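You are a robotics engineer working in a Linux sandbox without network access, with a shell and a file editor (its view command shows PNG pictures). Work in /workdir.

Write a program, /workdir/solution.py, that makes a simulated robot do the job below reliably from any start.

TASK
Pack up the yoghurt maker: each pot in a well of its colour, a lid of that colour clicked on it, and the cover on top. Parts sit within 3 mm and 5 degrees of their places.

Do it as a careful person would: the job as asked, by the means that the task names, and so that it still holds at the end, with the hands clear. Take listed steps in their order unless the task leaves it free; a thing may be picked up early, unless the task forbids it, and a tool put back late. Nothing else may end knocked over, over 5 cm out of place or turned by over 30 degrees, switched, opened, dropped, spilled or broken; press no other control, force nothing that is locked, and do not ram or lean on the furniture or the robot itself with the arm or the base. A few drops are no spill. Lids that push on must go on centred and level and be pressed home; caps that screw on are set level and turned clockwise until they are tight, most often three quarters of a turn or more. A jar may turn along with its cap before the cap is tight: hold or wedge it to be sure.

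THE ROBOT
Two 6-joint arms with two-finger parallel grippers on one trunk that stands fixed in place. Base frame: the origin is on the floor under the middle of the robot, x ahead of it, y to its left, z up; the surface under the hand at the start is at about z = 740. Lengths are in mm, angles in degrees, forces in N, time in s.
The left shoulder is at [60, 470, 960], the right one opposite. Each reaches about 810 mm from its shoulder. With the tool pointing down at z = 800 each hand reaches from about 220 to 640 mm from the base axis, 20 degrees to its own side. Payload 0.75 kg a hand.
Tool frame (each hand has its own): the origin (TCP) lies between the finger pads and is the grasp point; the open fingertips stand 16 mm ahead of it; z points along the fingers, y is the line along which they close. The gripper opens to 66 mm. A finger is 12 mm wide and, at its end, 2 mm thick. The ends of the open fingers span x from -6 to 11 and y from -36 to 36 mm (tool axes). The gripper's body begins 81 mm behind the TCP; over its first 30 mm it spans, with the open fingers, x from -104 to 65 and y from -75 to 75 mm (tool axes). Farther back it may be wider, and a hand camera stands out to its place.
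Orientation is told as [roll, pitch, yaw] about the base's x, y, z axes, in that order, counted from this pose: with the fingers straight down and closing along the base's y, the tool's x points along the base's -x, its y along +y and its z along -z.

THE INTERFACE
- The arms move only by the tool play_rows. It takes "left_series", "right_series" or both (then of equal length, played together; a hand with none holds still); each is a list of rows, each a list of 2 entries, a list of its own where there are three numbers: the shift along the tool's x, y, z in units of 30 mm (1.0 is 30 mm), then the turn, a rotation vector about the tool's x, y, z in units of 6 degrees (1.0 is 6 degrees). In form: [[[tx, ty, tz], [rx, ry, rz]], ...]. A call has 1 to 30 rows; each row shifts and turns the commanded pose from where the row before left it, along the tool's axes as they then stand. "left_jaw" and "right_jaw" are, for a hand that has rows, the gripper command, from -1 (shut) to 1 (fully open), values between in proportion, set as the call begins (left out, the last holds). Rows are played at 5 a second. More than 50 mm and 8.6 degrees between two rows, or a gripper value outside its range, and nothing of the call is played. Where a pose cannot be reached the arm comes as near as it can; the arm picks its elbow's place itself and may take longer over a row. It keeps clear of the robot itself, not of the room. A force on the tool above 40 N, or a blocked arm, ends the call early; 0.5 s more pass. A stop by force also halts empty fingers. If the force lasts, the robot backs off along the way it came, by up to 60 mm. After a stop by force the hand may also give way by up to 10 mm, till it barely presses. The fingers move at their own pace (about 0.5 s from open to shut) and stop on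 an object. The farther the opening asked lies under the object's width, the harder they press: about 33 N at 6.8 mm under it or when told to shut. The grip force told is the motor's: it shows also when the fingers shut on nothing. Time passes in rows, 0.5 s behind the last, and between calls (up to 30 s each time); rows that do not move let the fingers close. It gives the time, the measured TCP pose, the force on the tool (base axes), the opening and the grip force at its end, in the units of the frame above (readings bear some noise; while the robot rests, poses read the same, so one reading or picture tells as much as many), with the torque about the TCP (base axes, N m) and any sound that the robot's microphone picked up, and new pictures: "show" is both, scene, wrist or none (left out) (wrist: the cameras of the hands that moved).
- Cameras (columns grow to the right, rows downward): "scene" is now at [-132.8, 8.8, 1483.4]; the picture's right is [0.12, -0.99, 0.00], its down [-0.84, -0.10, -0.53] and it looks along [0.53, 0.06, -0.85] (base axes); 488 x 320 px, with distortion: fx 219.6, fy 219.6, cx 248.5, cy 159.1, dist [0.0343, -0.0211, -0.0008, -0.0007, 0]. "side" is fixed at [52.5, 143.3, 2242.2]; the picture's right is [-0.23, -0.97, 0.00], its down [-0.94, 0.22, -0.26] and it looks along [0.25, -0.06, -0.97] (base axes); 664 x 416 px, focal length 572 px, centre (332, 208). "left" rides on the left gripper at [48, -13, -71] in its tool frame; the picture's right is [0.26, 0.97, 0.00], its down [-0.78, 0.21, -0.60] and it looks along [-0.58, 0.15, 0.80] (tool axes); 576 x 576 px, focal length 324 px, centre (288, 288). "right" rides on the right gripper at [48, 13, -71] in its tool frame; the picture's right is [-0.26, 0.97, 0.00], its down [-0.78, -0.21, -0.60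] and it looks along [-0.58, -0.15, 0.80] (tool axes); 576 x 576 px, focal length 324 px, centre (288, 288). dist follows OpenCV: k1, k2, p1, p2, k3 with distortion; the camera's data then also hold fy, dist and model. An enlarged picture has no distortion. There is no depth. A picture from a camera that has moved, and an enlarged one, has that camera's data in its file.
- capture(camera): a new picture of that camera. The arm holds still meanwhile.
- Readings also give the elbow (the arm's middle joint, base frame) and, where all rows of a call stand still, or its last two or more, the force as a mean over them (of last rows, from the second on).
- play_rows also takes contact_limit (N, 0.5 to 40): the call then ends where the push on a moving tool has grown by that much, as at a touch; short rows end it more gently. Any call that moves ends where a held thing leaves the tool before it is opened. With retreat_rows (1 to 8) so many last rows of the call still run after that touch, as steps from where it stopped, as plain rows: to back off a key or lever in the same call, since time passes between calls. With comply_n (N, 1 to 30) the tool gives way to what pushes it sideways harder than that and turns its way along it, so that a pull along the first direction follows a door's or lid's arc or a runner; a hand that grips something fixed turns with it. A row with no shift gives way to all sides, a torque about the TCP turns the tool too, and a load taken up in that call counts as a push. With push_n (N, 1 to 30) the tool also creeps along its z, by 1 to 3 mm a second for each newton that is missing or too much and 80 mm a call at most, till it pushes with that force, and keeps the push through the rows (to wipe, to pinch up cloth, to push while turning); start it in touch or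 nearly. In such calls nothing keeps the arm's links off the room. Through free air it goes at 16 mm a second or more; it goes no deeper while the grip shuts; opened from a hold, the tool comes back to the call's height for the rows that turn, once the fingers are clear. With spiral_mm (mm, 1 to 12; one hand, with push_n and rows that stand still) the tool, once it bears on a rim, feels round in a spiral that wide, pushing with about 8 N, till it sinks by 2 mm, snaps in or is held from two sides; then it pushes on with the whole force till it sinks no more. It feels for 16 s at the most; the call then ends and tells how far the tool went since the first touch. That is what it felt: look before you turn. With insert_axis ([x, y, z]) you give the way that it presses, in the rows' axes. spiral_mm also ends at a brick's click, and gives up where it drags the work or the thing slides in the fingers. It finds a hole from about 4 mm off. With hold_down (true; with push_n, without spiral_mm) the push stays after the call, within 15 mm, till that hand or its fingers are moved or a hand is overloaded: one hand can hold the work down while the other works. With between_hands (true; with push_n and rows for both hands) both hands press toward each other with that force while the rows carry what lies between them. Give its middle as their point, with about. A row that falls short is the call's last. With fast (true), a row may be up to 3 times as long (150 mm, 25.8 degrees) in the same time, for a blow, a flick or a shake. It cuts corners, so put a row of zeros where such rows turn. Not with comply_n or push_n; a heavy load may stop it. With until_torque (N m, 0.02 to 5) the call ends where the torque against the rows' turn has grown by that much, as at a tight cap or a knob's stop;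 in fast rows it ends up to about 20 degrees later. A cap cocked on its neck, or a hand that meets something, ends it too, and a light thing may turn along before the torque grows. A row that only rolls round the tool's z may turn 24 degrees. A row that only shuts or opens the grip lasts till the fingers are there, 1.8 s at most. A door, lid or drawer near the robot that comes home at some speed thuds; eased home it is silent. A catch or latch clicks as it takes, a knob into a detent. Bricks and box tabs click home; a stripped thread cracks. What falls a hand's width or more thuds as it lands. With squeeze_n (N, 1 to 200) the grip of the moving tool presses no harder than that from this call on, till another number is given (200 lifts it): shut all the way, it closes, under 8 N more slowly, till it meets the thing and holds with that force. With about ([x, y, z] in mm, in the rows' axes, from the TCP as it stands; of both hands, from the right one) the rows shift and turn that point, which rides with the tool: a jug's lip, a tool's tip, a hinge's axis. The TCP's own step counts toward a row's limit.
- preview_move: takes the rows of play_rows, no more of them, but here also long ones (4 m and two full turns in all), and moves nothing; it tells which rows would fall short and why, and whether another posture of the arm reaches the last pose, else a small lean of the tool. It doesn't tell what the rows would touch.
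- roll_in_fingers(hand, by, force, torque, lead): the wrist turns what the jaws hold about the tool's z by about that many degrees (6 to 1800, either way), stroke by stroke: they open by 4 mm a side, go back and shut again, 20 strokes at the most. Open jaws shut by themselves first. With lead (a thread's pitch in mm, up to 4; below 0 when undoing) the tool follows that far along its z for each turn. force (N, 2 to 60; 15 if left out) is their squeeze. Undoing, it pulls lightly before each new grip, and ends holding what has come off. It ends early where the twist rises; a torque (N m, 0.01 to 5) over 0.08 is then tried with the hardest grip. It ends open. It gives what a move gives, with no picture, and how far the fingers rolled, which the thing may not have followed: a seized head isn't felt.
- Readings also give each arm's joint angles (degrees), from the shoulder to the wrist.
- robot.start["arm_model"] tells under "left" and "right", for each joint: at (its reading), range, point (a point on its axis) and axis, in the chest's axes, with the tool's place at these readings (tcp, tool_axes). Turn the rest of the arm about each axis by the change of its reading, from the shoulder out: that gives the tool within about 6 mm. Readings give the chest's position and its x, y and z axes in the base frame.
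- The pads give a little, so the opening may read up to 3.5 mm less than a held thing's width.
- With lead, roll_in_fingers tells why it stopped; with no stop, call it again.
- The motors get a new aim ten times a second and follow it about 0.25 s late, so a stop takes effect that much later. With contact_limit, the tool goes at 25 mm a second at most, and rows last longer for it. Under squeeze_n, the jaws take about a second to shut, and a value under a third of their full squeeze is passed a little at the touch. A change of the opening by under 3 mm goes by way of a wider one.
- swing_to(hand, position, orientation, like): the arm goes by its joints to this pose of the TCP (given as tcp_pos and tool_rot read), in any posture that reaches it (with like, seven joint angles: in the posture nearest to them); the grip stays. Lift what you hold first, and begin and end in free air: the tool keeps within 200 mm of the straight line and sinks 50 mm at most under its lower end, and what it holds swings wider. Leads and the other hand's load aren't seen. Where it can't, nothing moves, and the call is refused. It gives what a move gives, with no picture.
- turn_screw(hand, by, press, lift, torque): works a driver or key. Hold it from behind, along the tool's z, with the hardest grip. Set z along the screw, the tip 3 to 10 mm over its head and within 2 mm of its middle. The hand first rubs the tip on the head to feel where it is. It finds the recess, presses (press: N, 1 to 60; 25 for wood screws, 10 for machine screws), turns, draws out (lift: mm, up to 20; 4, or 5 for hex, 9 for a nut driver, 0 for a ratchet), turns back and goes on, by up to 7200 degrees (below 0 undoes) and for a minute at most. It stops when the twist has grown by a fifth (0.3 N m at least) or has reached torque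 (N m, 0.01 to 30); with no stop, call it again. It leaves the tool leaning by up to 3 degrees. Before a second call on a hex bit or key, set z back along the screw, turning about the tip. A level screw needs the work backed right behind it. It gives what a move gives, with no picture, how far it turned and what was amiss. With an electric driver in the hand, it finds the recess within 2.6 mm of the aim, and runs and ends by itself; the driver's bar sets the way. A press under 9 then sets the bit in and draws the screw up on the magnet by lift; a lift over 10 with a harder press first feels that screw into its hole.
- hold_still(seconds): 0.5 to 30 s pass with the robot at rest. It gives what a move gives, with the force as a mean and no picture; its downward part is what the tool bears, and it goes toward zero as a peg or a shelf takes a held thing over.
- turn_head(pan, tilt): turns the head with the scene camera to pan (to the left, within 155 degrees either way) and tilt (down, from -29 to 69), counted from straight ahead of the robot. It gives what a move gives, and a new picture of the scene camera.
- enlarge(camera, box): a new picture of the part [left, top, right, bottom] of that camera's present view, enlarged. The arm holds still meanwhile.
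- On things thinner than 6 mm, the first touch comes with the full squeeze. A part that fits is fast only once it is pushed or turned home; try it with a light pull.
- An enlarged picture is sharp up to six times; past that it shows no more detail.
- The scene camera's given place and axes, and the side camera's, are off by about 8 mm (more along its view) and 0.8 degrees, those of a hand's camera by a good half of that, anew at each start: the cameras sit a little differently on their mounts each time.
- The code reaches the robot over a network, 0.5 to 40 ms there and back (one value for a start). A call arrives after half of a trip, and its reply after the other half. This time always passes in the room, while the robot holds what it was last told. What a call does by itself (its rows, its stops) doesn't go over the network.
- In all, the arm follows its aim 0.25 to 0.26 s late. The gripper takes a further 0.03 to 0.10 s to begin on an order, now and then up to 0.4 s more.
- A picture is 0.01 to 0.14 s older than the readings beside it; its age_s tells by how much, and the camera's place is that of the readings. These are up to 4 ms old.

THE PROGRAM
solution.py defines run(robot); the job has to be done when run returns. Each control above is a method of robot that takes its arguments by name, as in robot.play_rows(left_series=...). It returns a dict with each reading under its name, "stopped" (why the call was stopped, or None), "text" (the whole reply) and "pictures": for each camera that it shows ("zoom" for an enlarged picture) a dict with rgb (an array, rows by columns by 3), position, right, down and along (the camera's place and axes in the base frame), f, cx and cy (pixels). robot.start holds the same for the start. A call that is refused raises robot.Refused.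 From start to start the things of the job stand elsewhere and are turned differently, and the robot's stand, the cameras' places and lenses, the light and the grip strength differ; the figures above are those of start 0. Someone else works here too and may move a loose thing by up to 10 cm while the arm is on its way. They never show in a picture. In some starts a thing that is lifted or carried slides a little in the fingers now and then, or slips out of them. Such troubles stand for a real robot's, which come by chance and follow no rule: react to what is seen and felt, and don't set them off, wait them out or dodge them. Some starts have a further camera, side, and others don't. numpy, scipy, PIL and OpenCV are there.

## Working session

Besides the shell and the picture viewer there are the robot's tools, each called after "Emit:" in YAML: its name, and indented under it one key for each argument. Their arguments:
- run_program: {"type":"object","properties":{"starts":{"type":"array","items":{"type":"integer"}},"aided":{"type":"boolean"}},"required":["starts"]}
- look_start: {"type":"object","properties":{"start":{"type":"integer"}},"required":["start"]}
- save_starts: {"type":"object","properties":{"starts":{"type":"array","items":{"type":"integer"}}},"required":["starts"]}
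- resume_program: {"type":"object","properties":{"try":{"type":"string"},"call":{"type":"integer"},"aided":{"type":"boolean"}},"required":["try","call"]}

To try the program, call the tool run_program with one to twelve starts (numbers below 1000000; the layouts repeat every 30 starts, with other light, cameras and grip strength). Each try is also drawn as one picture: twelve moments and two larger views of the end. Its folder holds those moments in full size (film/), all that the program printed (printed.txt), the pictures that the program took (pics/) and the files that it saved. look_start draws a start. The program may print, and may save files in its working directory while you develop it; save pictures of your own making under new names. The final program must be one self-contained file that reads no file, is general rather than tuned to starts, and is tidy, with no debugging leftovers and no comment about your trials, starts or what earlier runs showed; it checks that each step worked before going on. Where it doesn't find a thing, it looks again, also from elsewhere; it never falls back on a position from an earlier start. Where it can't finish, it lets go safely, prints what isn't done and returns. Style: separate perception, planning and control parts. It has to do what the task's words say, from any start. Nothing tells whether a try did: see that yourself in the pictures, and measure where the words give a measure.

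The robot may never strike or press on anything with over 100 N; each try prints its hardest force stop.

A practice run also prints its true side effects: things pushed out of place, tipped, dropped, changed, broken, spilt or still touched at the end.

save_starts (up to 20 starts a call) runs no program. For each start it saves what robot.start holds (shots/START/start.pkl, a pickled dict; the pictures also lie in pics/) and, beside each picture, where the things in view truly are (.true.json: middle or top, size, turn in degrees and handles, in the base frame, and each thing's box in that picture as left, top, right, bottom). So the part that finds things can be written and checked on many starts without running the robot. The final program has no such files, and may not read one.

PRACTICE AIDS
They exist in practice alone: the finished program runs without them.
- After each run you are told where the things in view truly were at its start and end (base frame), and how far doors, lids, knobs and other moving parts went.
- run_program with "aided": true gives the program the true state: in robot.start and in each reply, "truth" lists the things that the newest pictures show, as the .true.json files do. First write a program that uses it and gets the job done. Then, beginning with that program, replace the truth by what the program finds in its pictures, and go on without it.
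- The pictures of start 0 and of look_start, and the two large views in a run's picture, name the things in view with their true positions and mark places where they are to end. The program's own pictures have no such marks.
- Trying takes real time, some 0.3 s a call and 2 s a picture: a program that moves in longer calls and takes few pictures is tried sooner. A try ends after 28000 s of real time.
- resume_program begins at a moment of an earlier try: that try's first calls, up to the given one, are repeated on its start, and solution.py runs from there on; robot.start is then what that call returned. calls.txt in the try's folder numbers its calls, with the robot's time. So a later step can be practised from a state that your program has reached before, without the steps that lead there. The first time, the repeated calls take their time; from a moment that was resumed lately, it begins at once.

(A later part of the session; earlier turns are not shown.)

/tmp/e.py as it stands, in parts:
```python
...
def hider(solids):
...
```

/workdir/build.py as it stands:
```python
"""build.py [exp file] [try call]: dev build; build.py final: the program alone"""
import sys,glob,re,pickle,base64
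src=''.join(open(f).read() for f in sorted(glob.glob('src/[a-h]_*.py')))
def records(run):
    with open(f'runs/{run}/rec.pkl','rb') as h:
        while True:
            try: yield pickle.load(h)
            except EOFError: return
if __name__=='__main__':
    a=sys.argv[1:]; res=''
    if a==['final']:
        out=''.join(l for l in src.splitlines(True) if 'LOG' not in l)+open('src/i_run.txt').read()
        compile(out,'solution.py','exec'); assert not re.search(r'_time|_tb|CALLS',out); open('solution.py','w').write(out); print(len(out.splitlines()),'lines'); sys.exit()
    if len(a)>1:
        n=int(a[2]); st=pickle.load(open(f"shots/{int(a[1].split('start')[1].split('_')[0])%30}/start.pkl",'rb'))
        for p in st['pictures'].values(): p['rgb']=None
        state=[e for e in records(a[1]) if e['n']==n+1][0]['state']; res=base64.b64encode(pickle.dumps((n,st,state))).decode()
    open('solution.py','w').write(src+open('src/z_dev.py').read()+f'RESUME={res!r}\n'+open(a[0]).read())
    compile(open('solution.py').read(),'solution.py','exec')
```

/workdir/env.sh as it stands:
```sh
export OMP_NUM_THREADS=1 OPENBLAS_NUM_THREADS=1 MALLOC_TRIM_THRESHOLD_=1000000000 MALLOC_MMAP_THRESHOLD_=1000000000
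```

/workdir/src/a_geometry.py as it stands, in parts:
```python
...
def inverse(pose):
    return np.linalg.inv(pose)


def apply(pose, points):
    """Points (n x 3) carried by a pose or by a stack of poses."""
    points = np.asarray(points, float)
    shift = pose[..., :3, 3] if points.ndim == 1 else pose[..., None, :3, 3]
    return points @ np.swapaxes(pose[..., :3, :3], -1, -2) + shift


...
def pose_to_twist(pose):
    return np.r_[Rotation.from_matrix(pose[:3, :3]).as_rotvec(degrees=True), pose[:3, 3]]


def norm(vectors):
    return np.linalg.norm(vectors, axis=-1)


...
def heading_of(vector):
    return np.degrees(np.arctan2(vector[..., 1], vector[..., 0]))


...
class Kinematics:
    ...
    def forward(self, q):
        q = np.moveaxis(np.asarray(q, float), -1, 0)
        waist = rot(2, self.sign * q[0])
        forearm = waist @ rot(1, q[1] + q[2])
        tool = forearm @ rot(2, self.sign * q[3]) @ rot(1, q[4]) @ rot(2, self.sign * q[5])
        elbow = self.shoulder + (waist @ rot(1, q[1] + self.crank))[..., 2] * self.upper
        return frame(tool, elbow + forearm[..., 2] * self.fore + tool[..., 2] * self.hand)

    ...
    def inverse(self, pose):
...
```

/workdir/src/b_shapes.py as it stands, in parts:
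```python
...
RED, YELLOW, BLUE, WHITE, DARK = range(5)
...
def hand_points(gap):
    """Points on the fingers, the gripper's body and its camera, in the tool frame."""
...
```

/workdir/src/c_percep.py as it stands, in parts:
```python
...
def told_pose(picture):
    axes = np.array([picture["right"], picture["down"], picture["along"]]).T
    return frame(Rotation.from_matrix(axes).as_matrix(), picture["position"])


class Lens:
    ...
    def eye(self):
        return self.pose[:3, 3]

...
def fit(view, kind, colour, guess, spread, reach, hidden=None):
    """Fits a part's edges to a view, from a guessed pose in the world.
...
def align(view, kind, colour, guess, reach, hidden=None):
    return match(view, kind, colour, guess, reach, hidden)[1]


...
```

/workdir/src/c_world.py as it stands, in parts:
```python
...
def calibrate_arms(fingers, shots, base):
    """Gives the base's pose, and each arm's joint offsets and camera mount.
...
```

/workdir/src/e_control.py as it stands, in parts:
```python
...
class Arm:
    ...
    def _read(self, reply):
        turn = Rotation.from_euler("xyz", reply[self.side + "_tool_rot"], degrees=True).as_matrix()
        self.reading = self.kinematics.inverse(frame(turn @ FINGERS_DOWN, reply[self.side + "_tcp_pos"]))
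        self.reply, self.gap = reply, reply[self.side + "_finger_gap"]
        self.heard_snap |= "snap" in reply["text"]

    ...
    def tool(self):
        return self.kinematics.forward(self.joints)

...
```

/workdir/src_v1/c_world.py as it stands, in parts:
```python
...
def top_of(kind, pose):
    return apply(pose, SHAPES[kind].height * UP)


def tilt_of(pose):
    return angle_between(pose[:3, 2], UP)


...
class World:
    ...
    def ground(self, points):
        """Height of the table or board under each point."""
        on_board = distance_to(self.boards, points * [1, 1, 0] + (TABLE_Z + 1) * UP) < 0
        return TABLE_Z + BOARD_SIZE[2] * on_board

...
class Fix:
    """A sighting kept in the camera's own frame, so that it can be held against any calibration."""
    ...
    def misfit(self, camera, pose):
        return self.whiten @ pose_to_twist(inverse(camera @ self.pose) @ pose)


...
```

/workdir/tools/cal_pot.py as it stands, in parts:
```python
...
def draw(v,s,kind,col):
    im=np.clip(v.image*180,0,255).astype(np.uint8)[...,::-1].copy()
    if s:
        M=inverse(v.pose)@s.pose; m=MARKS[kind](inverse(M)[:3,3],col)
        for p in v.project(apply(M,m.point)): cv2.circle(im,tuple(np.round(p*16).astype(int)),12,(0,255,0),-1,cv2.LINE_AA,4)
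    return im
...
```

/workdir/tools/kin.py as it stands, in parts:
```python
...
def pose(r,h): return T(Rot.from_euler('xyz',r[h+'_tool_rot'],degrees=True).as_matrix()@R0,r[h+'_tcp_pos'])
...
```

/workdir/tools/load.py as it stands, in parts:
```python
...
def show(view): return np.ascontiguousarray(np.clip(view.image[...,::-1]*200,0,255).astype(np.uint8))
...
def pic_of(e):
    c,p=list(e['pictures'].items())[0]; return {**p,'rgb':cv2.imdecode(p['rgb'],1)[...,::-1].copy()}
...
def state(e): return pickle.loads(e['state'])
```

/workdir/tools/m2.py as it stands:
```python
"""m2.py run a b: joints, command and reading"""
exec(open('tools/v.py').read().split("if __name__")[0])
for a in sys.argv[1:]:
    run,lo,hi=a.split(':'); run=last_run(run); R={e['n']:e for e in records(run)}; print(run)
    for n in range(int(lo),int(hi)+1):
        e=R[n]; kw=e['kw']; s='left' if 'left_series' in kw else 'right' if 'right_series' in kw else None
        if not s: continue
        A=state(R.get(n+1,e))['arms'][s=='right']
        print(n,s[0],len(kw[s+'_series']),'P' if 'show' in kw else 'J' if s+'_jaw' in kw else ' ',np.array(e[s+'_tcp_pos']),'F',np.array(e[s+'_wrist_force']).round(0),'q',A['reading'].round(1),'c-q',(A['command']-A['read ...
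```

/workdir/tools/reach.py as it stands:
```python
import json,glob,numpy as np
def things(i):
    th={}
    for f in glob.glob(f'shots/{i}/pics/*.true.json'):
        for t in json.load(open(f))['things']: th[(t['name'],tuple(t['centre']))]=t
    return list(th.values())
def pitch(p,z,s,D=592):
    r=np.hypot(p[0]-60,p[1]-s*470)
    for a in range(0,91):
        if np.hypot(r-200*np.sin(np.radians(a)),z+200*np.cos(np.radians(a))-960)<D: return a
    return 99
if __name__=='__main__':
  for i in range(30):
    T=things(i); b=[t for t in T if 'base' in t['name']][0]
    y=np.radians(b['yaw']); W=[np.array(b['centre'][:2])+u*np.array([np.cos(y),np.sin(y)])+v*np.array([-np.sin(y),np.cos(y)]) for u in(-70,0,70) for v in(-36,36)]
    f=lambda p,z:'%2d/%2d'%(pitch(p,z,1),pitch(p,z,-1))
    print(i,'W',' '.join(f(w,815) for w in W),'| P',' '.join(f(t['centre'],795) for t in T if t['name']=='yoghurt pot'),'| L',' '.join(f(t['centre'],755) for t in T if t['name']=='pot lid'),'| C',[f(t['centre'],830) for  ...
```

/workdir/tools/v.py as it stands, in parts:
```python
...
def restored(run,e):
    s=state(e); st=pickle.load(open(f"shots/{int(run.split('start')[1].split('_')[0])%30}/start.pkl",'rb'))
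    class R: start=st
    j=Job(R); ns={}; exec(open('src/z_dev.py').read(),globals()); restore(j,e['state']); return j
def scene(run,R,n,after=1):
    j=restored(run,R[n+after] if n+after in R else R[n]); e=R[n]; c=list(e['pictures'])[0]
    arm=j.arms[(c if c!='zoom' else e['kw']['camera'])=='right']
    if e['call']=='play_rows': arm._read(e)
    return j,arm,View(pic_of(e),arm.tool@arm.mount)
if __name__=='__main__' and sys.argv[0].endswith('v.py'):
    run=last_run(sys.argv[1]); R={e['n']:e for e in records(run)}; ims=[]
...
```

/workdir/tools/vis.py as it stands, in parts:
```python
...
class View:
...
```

View /workdir/views/a.png

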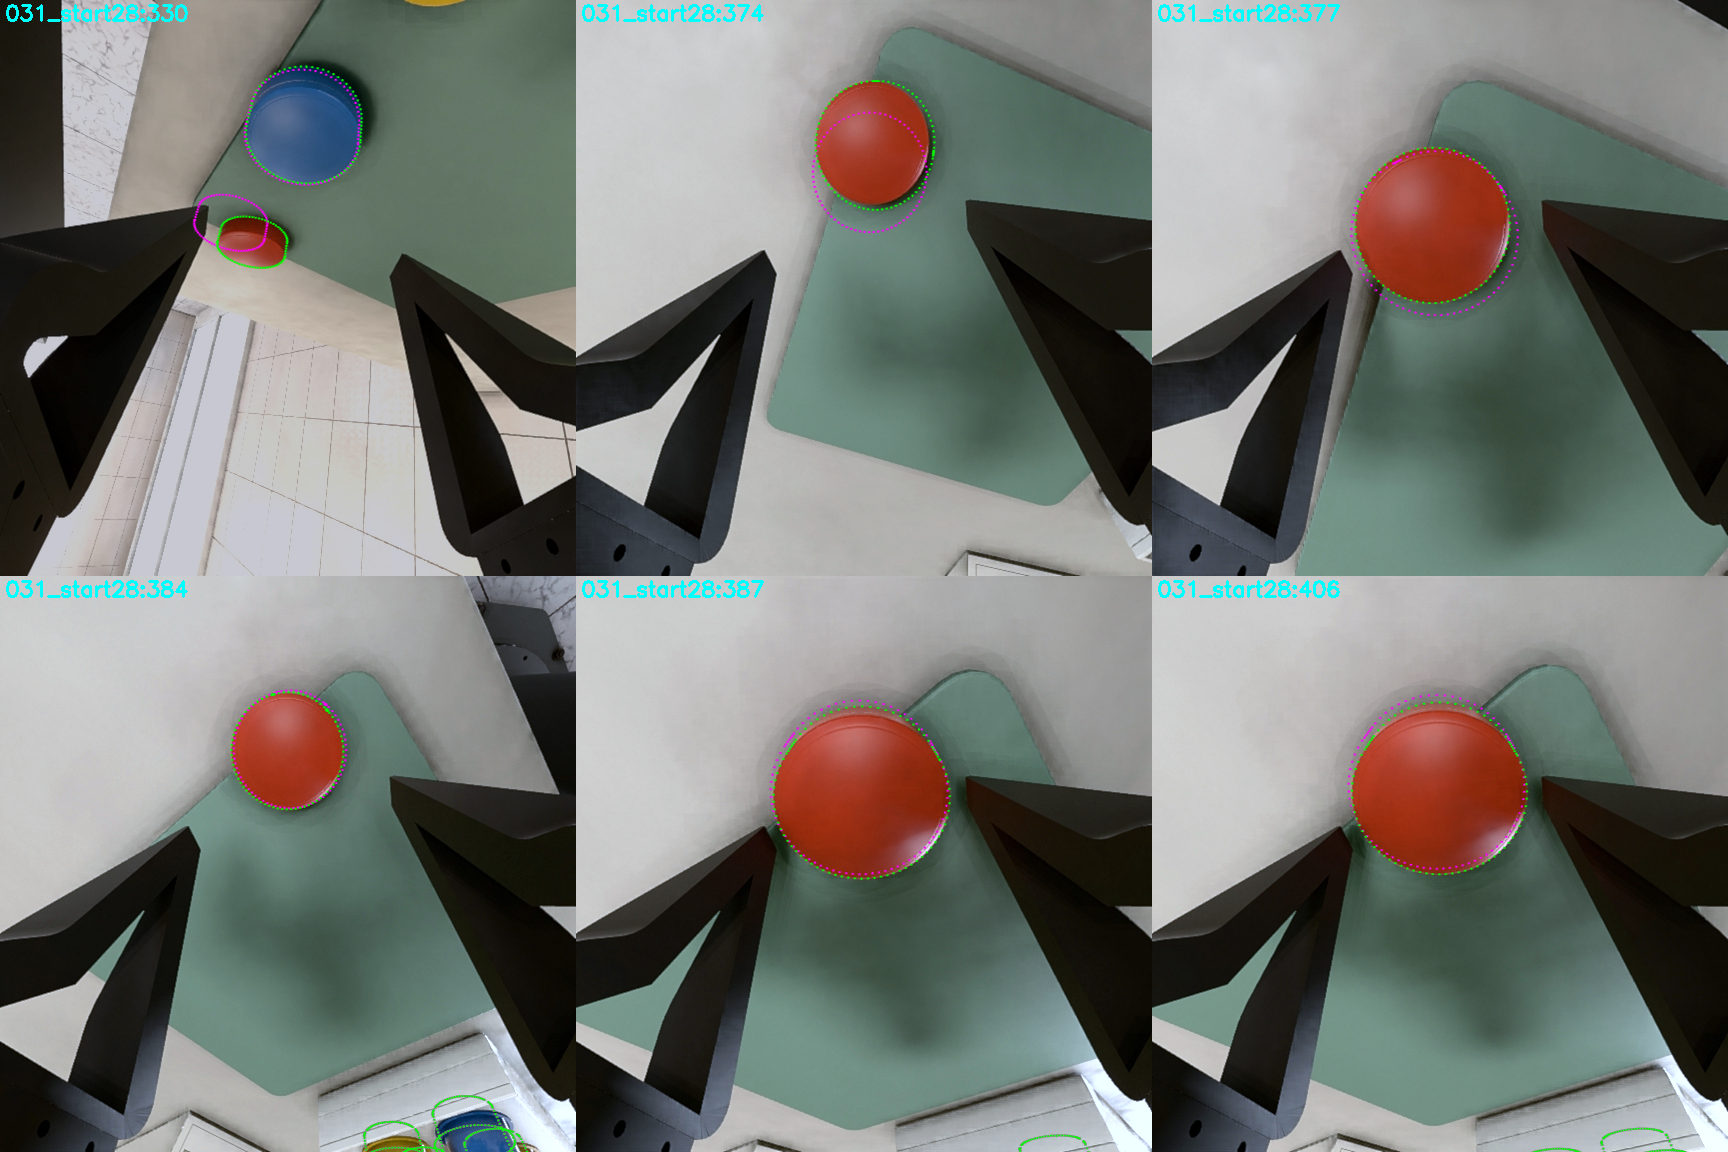

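```bash
cd /workdir && . ./env.sh && cat tools/load.py && cat > /tmp/q.py <<'E'
exec(open('tools/v.py').read().split("if __name__")[0])
run='031_start28'; R={e['n']:e for e in records(run)}
for n in (37,330,331,374,375,378,379,380,385,388,394,397,398,404,407):
    j=restored(run,R[n]); arm=j.arms[1]; arm._read(R[n])
    t=min((t for t in j.world.things if t.kind=='lid'),key=lambda t:norm(t.middle-[310,-289,756]))
    pts=apply(arm.tool,hand_points(66))
    print(n,t.pose[:3,3],tilt_of(t.pose),t.doubt,'tool',arm.tool[:3,3],'lowest',pts[:,2].min().round(1),'ground',j.world.ground(t.pose[:3,3]))
print(j.world.boards, arm.offsets, pose_to_twist(inverse(arm.told_mount)@arm.mount))
E
python /tmp/q.py; cat shots/28/pics/*scene*.true.json | head -c 3000
```

```text
import pickle,glob,sys,time,json
for f in sorted(glob.glob('src/[a-h]_*.py')): exec(compile(open(f).read(),f,'exec'))
np.set_printoptions(precision=2,suppress=True,linewidth=200)
sys.path[:0]=['tools','.']
from reach import things as truth
def show(view): return np.ascontiguousarray(np.clip(view.image[...,::-1]*200,0,255).astype(np.uint8))
def draw(im,view,kind,colour,pose,c=(0,255,0),k=1):
    M=inverse(view.pose)@pose; m=SHAPES[kind].marks(inverse(M)[:3,3],colour)
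    for p in view.project(apply(M,m.point)): cv2.circle(im,tuple(np.clip(np.round(((p+.5)*k-.5)*8),-9e4,9e4).astype(int)),4,c,-1,cv2.LINE_AA,3)
from build import records
def pic_of(e):
    c,p=list(e['pictures'].items())[0]; return {**p,'rgb':cv2.imdecode(p['rgb'],1)[...,::-1].copy()}
def last_run(g=''): return g if glob.glob('runs/'+g) and g else sorted(glob.glob(f'runs/*{g}*'))[-1][5:]
def state(e): return pickle.loads(e['state'])
37 [ 313.74 -282.38  747.58] 0.029499665409330973 4.524769514678845 tool [ 555.52 -139.89  906.34] lowest 887.6 ground 748.0
330 [ 302.58 -282.64  740.11] 0.06832087690077261 0.9151435846955727 tool [ 356.45 -470.32 1182.24] lowest 1164.2 ground 748.0
331 [ 324.82 -284.69  747.56] 0.04648311586047326 1.1107521091065435 tool [ 356.45 -470.32 1182.24] lowest 1164.2 ground 748.0
374 [ 324.82 -284.69  747.56] 0.04648311586047326 1.1107521091065435 tool [ 339.29 -278.12  858.77] lowest 842.6 ground 748.0
375 [ 310.96 -285.68  750.51] 10.659417859461522 0.742794275236499 tool [ 339.   -278.22  858.47] lowest 842.3 ground 748.0
378 [ 310.52 -287.02  740.57] 0.003006365659160509 0.502142606169375 tool [ 313.98 -284.54  784.48] lowest 768.2 ground 748.0
379 [ 310.52 -287.02  740.57] 0.003006365659160509 0.502142606169375 tool [ 313.85 -284.76  769.74] lowest 753.5 ground 748.0
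380 [ 310.52 -287.02  740.57] 0.003006365659160509 0.502142606169375 tool [ 313.95 -284.66  769.74] lowest 753.5 ground 748.0
385 [ 312.02 -287.19  740.2 ] 0.01639385683852115 0.749787313389224 tool [ 314.86 -277.66  853.85] lowest 837.7 ground 748.0
388 [ 312.4  -285.48  740.87] 0.016054468937882534 0.4860637339529456 tool [ 316.39 -281.92  770.65] lowest 754.4 ground 748.0
394 [ 314.14 -286.11  739.82] 0.019046034638234892 0.7456315085841886 tool [ 316.55 -275.55  852.8 ] lowest 836.4 ground 748.0
397 [ 314.59 -284.38  740.75] 0.015259129865451906 0.48909500414121326 tool [ 314.64 -282.59  785.88] lowest 769.4 ground 748.0
398 [ 314.59 -284.38  740.75] 0.015259129865451906 0.48909500414121326 tool [ 318.21 -281.62  770.3 ] lowest 754.1 ground 748.0
404 [ 316.96 -284.9   740.2 ] 0.017442442749287357 0.7434661778105316 tool [ 317.6  -276.2   852.01] lowest 835.8 ground 748.0
407 [ 317.47 -282.81  741.11] 0.017773708957646604 0.4845500656711381 tool [ 321.89 -280.28  770.75] lowest 754.5 ground 748.0
[(array([[   0.01,   -1.  ,    0.  ,  403.5 ],
       [   1.  ,    0.01,    0.  , -151.9 ],
       [   0.  ,    0.  ,    1.  ,  740.  ],
       [   0.  ,    0.  ,    0.  ,    1.  ]]), Box(low=array([-139.54, -147.1 ,    0.  ]), high=array([139.54, 147.1 ,   8.  ]))), (array([[  0.05,  -1.  ,   0.  , 430.3 ],
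       [  1.  ,   0.05,   0.  , 423.45],
       [  0.  ,   0.  ,   1.  , 740.  ],
       [  0.  ,   0.  ,   0.  ,   1.  ]]), Box(low=array([-141.52, -145.71,    0.  ]), high=array([141.52, 145.71,   8.  ])))] [-1.56 -1.4   0.4   3.22  0.24 -0.6 ] [ 0.78 -1.02  0.71  2.55 -3.41  3.45]
{"time_s": 0.0, "things": [{"name": "yoghurt maker base", "centre": [419.0, 130.0, 767.0], "size": [244.0, 186.0, 54.0], "yaw": -90.0, "tilt": 0, "foot_top_z": [740.0, 794.0], "box": [220, 107, 287, 158]}, {"name": "yoghurt pot", "centre": [591.0, -396.0, 774.0], "size": [54.0, 54.0, 69.0], "yaw": 106.0, "tilt": 0, "foot_top_z": [740.0, 809.0], "box": [372, 113, 393, 132]}, {"name": "yoghurt pot", "centre": [392.0, -273.0, 782.0], "size": [54.0, 54.0, 69.0], "yaw": -96.0, "tilt": 0, "foot_top_z": [748.0, 817.0], "box": [343, 144, 365, 164]}, {"name": "yoghurt pot", "centre": [270.0, 87.0, 774.0], "size": [54.0, 54.0, 69.0], "yaw": -149.0, "tilt": 0, "foot_top_z": [740.0, 809.0], "box": [250, 152, 264, 172]}, {"name": "yoghurt pot", "centre": [400.0, -180.0, 782.0], "size": [54.0, 54.0, 69.0], "yaw": 54.0, "tilt": 0, "foot_top_z": [748.0, 817.0], "box": [321, 137, 339, 157]}, {"name": "yoghurt pot", "centre": [413.0, -88.0, 782.0], "size": [54.0, 54.0, 69.0], "yaw": 143.0, "tilt": 0, "foot_top_z": [748.0, 817.0], "box": [298, 131, 315, 151]}, {"name": "yoghurt pot", "centre": [569.0, -142.0, 778.0], "size": [54.0, 54.0, 69.0], "yaw": 88.0, "tilt": 11, "foot_top_z": [739.0, 817.0], "box": [314, 107, 330, 126]}, {"name": "clear cover", "centre": [472.0, 413.0, 790.0], "size": [234.0, 176.0, 84.0], "yaw": -93.0, "tilt": 0, "foot_top_z": [748.0, 832.0], "box": [161, 86, 228, 134]}, {"name": "pot lid", "centre": [293.0, 432.0, 756.0], "size": [57.0, 57.0, 16.0], "yaw": -128.0, "tilt": 0, "foot_top_z":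 [748.0, 764.0], "box": [169, 136, 185, 150]}, {"name": "pot lid", "centre": [301.0, -68.0, 756.0], "size": [57.0, 57.0, 16.0], "yaw": -90.0, "tilt": 0, "foot_top_z": [748.0, 764.0], "box": [290, 159, 305, 173]}, {"name": "pot lid", "centre": [325.0, 530.0, 756.0], "size": [57.0, 57.0, 16.0], "yaw": 111.0, "tilt": 0, "foot_top_z": [748.0, 764.0], "box": [152, 126, 166, 139]}, {"name": "pot lid", "centre": [279.0, -172.0, 756.0], "size": [57.0, 57.0, 16.0], "yaw": 157.0, "tilt": 0, "foot_top_z": [748.0, 764.0], "box": [316, 169, 332, 184]}, {"name": "pot lid", "centre": [310.0, -289.0, 756.0], "size": [57.0, 57.0, 16.0], "yaw": -89.0, "tilt": 0, "foot_top_z": [748.0, 764.0], "box": [347, 168, 364, 183]}, {"name": "pot lid", "centre": [314.0, 329.0, 756.0], "size": [57.0, 57.0, 16.0], "yaw": -93.0, "tilt": 0, "foot_top_z": [748.0, 764.0], "box": [195, 137, 210, 151]}, {"name": "parts board", "centre": [399.0, -160.0, 744.0], "size": [280.0, 290.0, 8.0], "yaw": -90.0, "tilt": 0, "foot_top_z": [740.0, 748.0], "box": [283, 120, 358, 191]}, {"name": "yoghurt maker leaflet", "centre": [731.0, 163.0, 873.0], "size": [420.0, 193.0, 265.0], "yaw": -87.0, "tilt": 0, "foot_top_z": [740.0, 1005.0], "box": [217, 22, 319, 105]}]}
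```

```bash
cd /workdir && . ./env.sh && cat > /tmp/q.py <<'E'
exec(open('tools/v.py').read().split("if __name__")[0])
run='031_start28'; R={e['n']:e for e in records(run)}
ims=[]
for n in (377,387,396,406):
    j,arm,v=scene(run,R,n); 
    t=min((t for t in j.world.things if t.kind=='lid'),key=lambda t:norm(t.middle-[310,-289,756]))
    im=cv2.resize(show(v),None,fx=2,fy=2,interpolation=cv2.INTER_CUBIC); draw(im,v,'fingers',DARK,arm.tool,(0,255,255),2); draw(im,v,'lid',0,t.pose,(0,255,0),2); ims.append(im[200:750,200:950])
    print(n,'lid top in tool',apply(inverse(arm.tool),top_of('lid',t.pose)), arm.joints)
    for m in (n+1,n+2):
        if 'right_series' in R[m]['kw'] and m in R:
            arm._read(R[m]); print('   ',m,apply(inverse(arm.tool),top_of('lid',t.pose)),arm.joints,R[m]['right_wrist_force'])
cv2.imwrite('views/a.png',np.vstack([np.hstack(ims[:2]),np.hstack(ims[2:])]))
E
python /tmp/q.py; python tools/m2.py 031_start28:385:389
```

```text
377 lid top in tool [-3.1  -2.21 42.63] [ 30.03  22.41 116.63   9.99  56.04 -12.59]
    378 [-0.98 -0.13 29.7 ] [ 35.94  21.44 120.6    0.41  48.09  -0.18] [6.1, 2.4, -3.8]
    379 [ 1.45  0.06 15.14] [ 35.95  23.6  121.02   0.37  45.19  -0.24] [-2.7, -4.1, 31.7]
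387 lid top in tool [ 1.65  0.61 29.72] [ 36.26  16.67 128.29  -0.08  35.27 -30.08]
    388 [ 5.06  2.18 15.23] [ 36.14  19.27 128.33   0.37  31.82 -29.67] [-3.4, -1.1, 4.6]
396 lid top in tool [ 2.11  1.68 32.17] [ 36.19  16.67 127.51  -0.38  36.04 -29.53]
    397 [ 1.55 -1.04 30.62] [ 36.04  16.86 127.68   0.85  35.98 -30.97] [0.3, 0.7, 2.3]
    398 [ 4.17  2.18 15.  ] [ 35.93  19.53 127.93   0.54  31.99 -30.23] [-7.9, -5.6, 34.5]
406 lid top in tool [ 2.33  1.37 31.19] [ 36.07  17.05 127.03  -0.13  35.88 -29.95]
    407 [ 4.26  3.06 15.1 ] [ 35.87  19.87 127.1    0.16  32.46 -30.08] [-1.0, 0.3, 1.9]
031_start28
385 r 4 J [ 316.7 -276.8  848.1] F [2. 1. 2.] q [ 40.7  11.6 119.4  -7.3  56.3 -24.1] c-q [ 0.23 -0.26 -0.23  0.01 -0.04  0.23] [-1  1  1  1 -1 -1]
386 r 6   [ 312.4 -282.4  778.8] F [-0.  2.  2.] q [ 37.9  18.  127.9  -3.4  35.  -29.3] c-q [-0.33 -0.41 -0.02  0.14 -0.08 -0.24] [-1  1  1  1 -1 -1]
387 r 1 P [ 312.3 -282.5  778.7] F [1. 1. 3.] q [ 37.8  18.1 127.9  -3.3  35.  -29.5] c-q [-0.28 -0.43 -0.01 -0.01 -0.11 -0.07] [-1  1  1  1 -1 -1]
388 r 5   [ 314.3 -280.   764.1] F [-3. -1.  5.] q [ 37.7  20.7 127.9  -2.9  31.6 -29.1] c-q [0. 0. 0. 0. 0. 0.] [0 0 0 0 0 0]
389 l 4 J [ 354.9  464.  1179. ] F [2. 0. 2.] q [ -1.  -24.7  94.7   3.2  85.   -1.7] c-q [-0.03 -0.71 -0.42  0.01  0.04 -0.19] [-1 -1 -1 -1  1 -1]
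```

View /workdir/views/a.png

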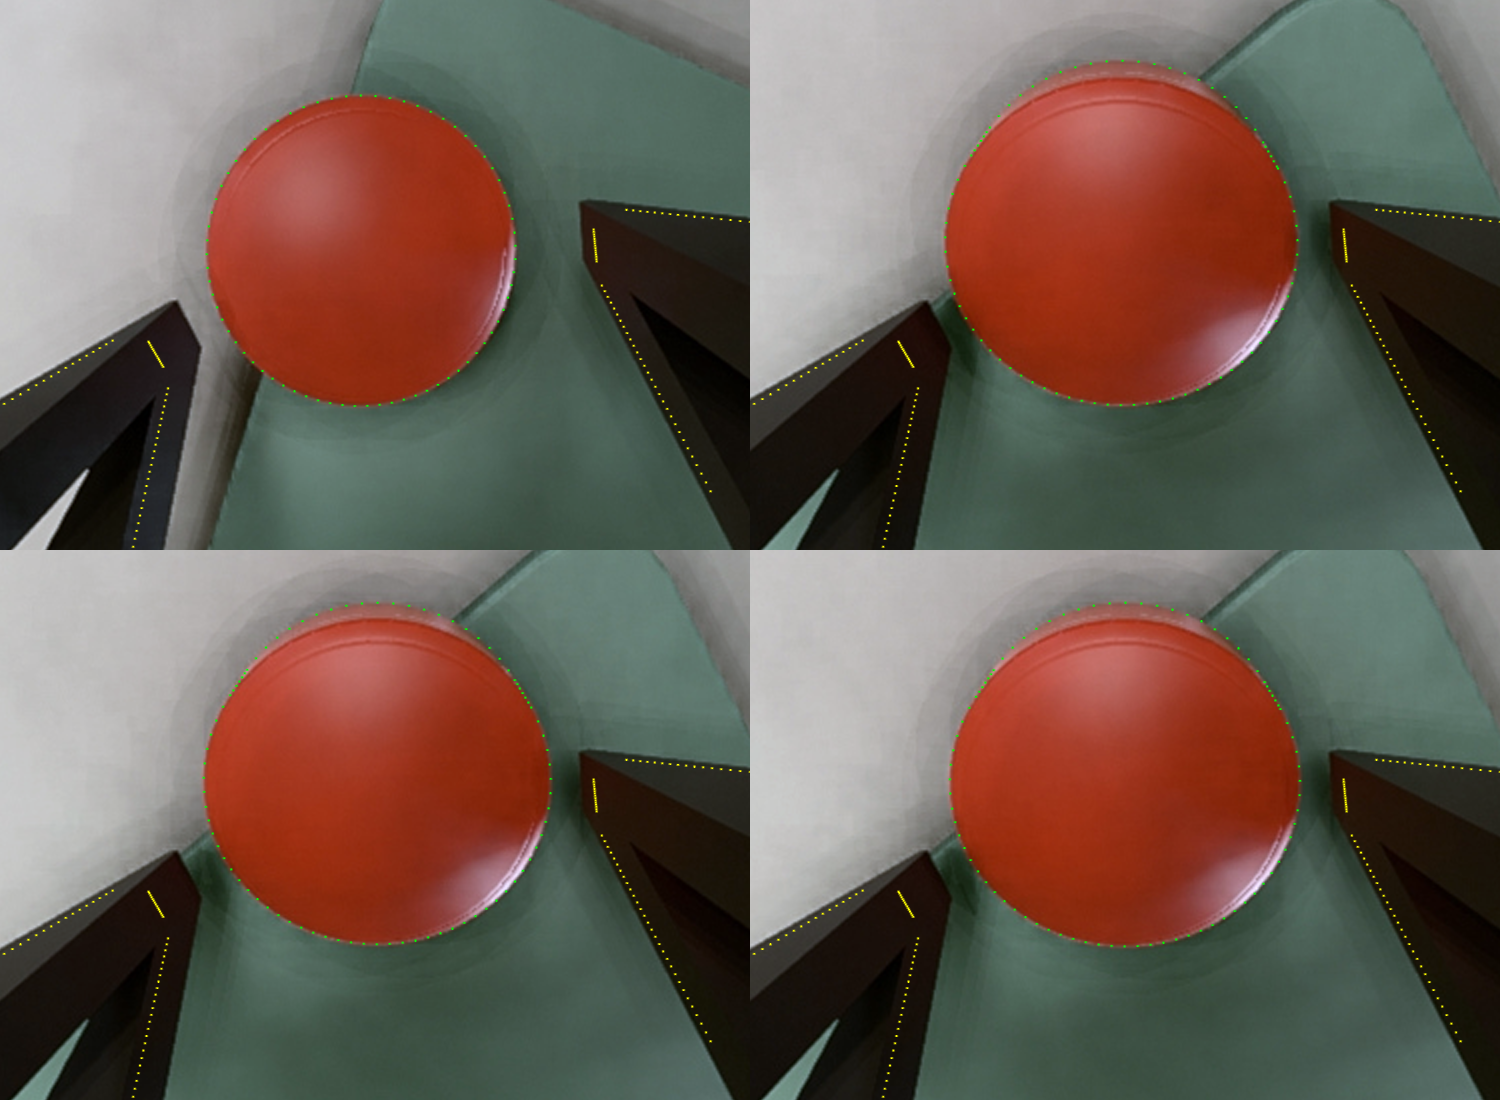

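```bash
cd /workdir && . ./env.sh && cat > tools/cal.py <<'E'
"""cal.py run...: replays the calibration from a run's pictures; prints residuals"""
exec(open('tools/v.py').read().split("if __name__")[0])
def replay(run,verbose=True):
    R={}
    for e in records(run):
        R[e['n']]=e
        if e['n']>60: break
    j=restored(run,R[min(R)]); w=j.world
    first=next(n for n in R if state(R[n])['base']); base0=state(R[first])['base']['pose']
    fingers={a:[] for a in j.arms}; shots={a:[] for a in j.arms}; views=[]
    for n in R:
        e=R[n]
        if state(e)['things']: break
        if e['call']=='play_rows' and e['pictures']:
            jj=restored(run,e); side=list(e['pictures'])[0]; arm=jj.arms[side=='right']; key=j.arms[side=='right']; arm._read(e)
            view=View(pic_of(e),arm.tool@arm.mount); key.told_mount=inverse(arm.kinematics.forward(arm.reading))@told_pose(pic_of(e))
            s=fit(view,"fingers",DARK,align(view,"fingers",DARK,arm.tool,12),[0.5]*3+[6]*3,5)
            if s.support>0.7: fingers[key].append(Fix(view,s))
            hidden,spread=hider(arm.solids),[4,4,4,20,20,20]
            b=fit(view,"base",None,align(view,"base",None,jj.world.base.pose,50,hidden),spread,10,hidden); v2=view
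            if R[n+1]['call']=='enlarge' and R[n+1]['kw']['camera']==side:
                v2=View(pic_of(R[n+1]),arm.tool@arm.mount); b=fit(v2,"base",None,b.pose,spread,3,hidden)
            if b.support>0.6 and b.shown>0.3: shots[key].append((arm.reading,Fix(v2,b)))
            views.append((n,view,s,v2,b))
            if verbose: print(n,side,'fingers %.2f %.2f'%s[2:],pose_to_twist(inverse(key.told_mount)@inverse(inverse(view.pose)@s.pose)),'base %.2f %.2f'%b[2:])
    return j,base0,fingers,shots,views,R
if __name__=='__main__':
  for run in sys.argv[1:]:
    j,base0,fingers,shots,views,R=replay(run)
    base,solved=calibrate_arms(fingers,shots,base0); print('base',base0[:3,3],base[:3,3],heading_of(base[:3,0]))
    for arm,(off,mount) in solved.items():
        print(arm.side,off,pose_to_twist(inverse(arm.told_mount)@mount))
        for f in fingers[arm]: print('   finger %.2f'%f.merit,f.misfit(mount,np.eye(4)))
        for r,f in shots[arm]: print('   base',f.misfit(arm.kinematics.forward(r+off)@mount,base),pose_to_twist(inverse(arm.kinematics.forward(r+off)@mount@f.pose)@base))
    ims=[]
    for n,view,s,v2,b in views:
        im=show(view); draw(im,view,'fingers',DARK,s.pose,(0,255,255)); draw(im,view,'base',None,view.pose@inverse(view.pose)@b.pose); cv2.putText(im,str(n),(5,20),0,.7,(255,255,0),2); ims.append(cv2.resize(im,(430,430),interpolation=cv2.INTER_AREA))
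    ims+=[ims[0]*0]*(-len(ims)%4)
    cv2.imwrite('views/a.png',np.vstack([np.hstack(ims[i:i+4]) for i in range(0,len(ims),4)]))
E
python tools/cal.py 031_start28
```

```text
11 left fingers 1.00 0.97 [  0.05  -0.64   0.24  -4.04  -0.16 -13.22] base 0.94 0.85
13 left fingers 1.00 1.00 [ -0.04  -0.71   0.19  -4.17   0.25 -12.63] base 0.86 0.67
15 left fingers 1.00 0.95 [ -0.02  -0.89   0.17  -3.94  -0.2  -13.28] base 0.92 0.71
18 left fingers 0.97 0.91 [ -0.11  -0.74   0.24  -3.81  -0.66 -13.48] base 0.81 0.85
20 left fingers 1.00 0.99 [ -0.06  -0.88   0.15  -2.85  -0.49 -13.25] base 0.82 0.92
22 left fingers 0.94 0.95 [ -0.12  -0.77   0.16  -3.82  -0.51 -13.57] base 0.78 0.84
25 right fingers 0.90 0.84 [-0.15 -0.63  0.84  3.59 -3.84  4.24] base 0.95 0.95
27 right fingers 0.95 0.72 [-0.14 -0.22  0.56  1.05 -1.74 -1.96] base 0.88 0.86
29 right fingers 1.00 0.77 [ 0.34 -1.56  0.8   5.55 -3.7   4.52] base 0.99 0.69
32 right fingers 0.90 0.86 [ 0.13 -1.43  0.78  5.16 -3.64  4.77] base 0.89 0.90
34 right fingers 0.90 0.68 [ 0.28 -1.32  0.68 -0.06 -2.39  2.35] base 0.93 0.96
36 right fingers 0.90 0.85 [ 0.62 -1.45  0.82  5.64 -3.21  4.59] base 0.87 0.89
base [423.83 126.98 740.  ] [428.52 137.41 739.92] -90.44178808176684
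left [ 0.12 -0.1   0.11 -2.82 -1.25  0.8 ] [ -0.15  -0.06   0.25  -5.13  -0.92 -13.22]
   finger 0.97 [ 0.27  0.21  1.2  -0.85  0.47 -0.55]
   finger 1.00 [ 0.66 -0.19  1.39 -0.82  0.57 -0.84]
   finger 0.95 [ 1.41 -0.27  1.27 -0.81  0.37 -1.42]
   finger 0.90 [ 0.01 -0.41  1.51 -0.69  0.59 -1.1 ]
   finger 0.99 [ 0.57 -0.06  1.38 -0.8   0.66 -1.3 ]
   finger 0.93 [ 0.84 -0.35  1.33 -0.78  0.46 -1.55]
   base [ 1.43 -0.05 -0.08  0.49 -0.78  0.61] [ 0.07 -0.07 -0.05  0.07 -0.45  0.36]
   base [-0.62 -0.44 -0.71 -0.23 -0.49  0.53] [-0.24 -0.05 -0.09 -0.08 -0.13  0.19]
   base [-0.68 -1.8  -2.59 -1.53  1.62 -0.24] [-0.05 -0.23 -0.21 -0.18  0.56 -0.09]
   base [ 0.76  1.12  0.6  -0.35  0.02 -0.73] [ 0.23  0.32  0.07 -0.12  0.09 -0.27]
   base [ 2.49  0.26 -0.43 -0.07  1.66 -0.55] [ 0.66  0.07 -0.06 -0.1   0.47 -0.22]
   base [-0.11  0.58  0.16  1.07 -0.57 -0.5 ] [-0.02  0.02 -0.01  0.26 -0.08 -0.16]
right [-1.56 -1.39  0.39  3.21  0.28 -0.53] [ 0.79 -1.14  0.57  3.71 -3.16  3.3 ]
   finger 0.82 [-1.32 -3.06 -3.31 -5.51  4.66  1.25]
   finger 0.71 [-1.17 -3.82 -0.1  -4.03  4.86 -0.88]
   finger 0.77 [-2.64 -0.45 -1.63 -5.18  5.28  3.48]
   finger 0.83 [-2.02 -1.24 -1.74 -5.26  5.18  3.09]
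   finger 0.83 [-2.83  0.29 -1.98 -4.84  5.2   3.  ]
   base [-2.74 -1.27 -0.19 -4.79  3.48  2.81] [-0.3  -0.13 -0.02 -0.52  0.29  1.65]
   base [ 5.84 -1.43 -1.74  2.37 -4.54  0.21] [ 0.4  -0.64 -0.29  0.7  -1.36  0.08]
   base [ 1.76  0.23  1.13  0.26 -1.03  0.7 ] [ 0.09 -0.    0.09  0.35 -0.47  0.27]
   base [-2.03  0.56 -0.1   0.18 -1.46  0.89] [-0.47  0.01  0.02  0.21 -0.53  0.31]
   base [-5.43 -1.87  3.45  1.98  0.03  0.64] [-1.   -0.39  0.33  0.73 -0.    0.24]
   base [-1.73  1.13  0.62  0.45 -0.56  0.47] [-0.35  0.12  0.06  0.17 -0.21  0.14]
```

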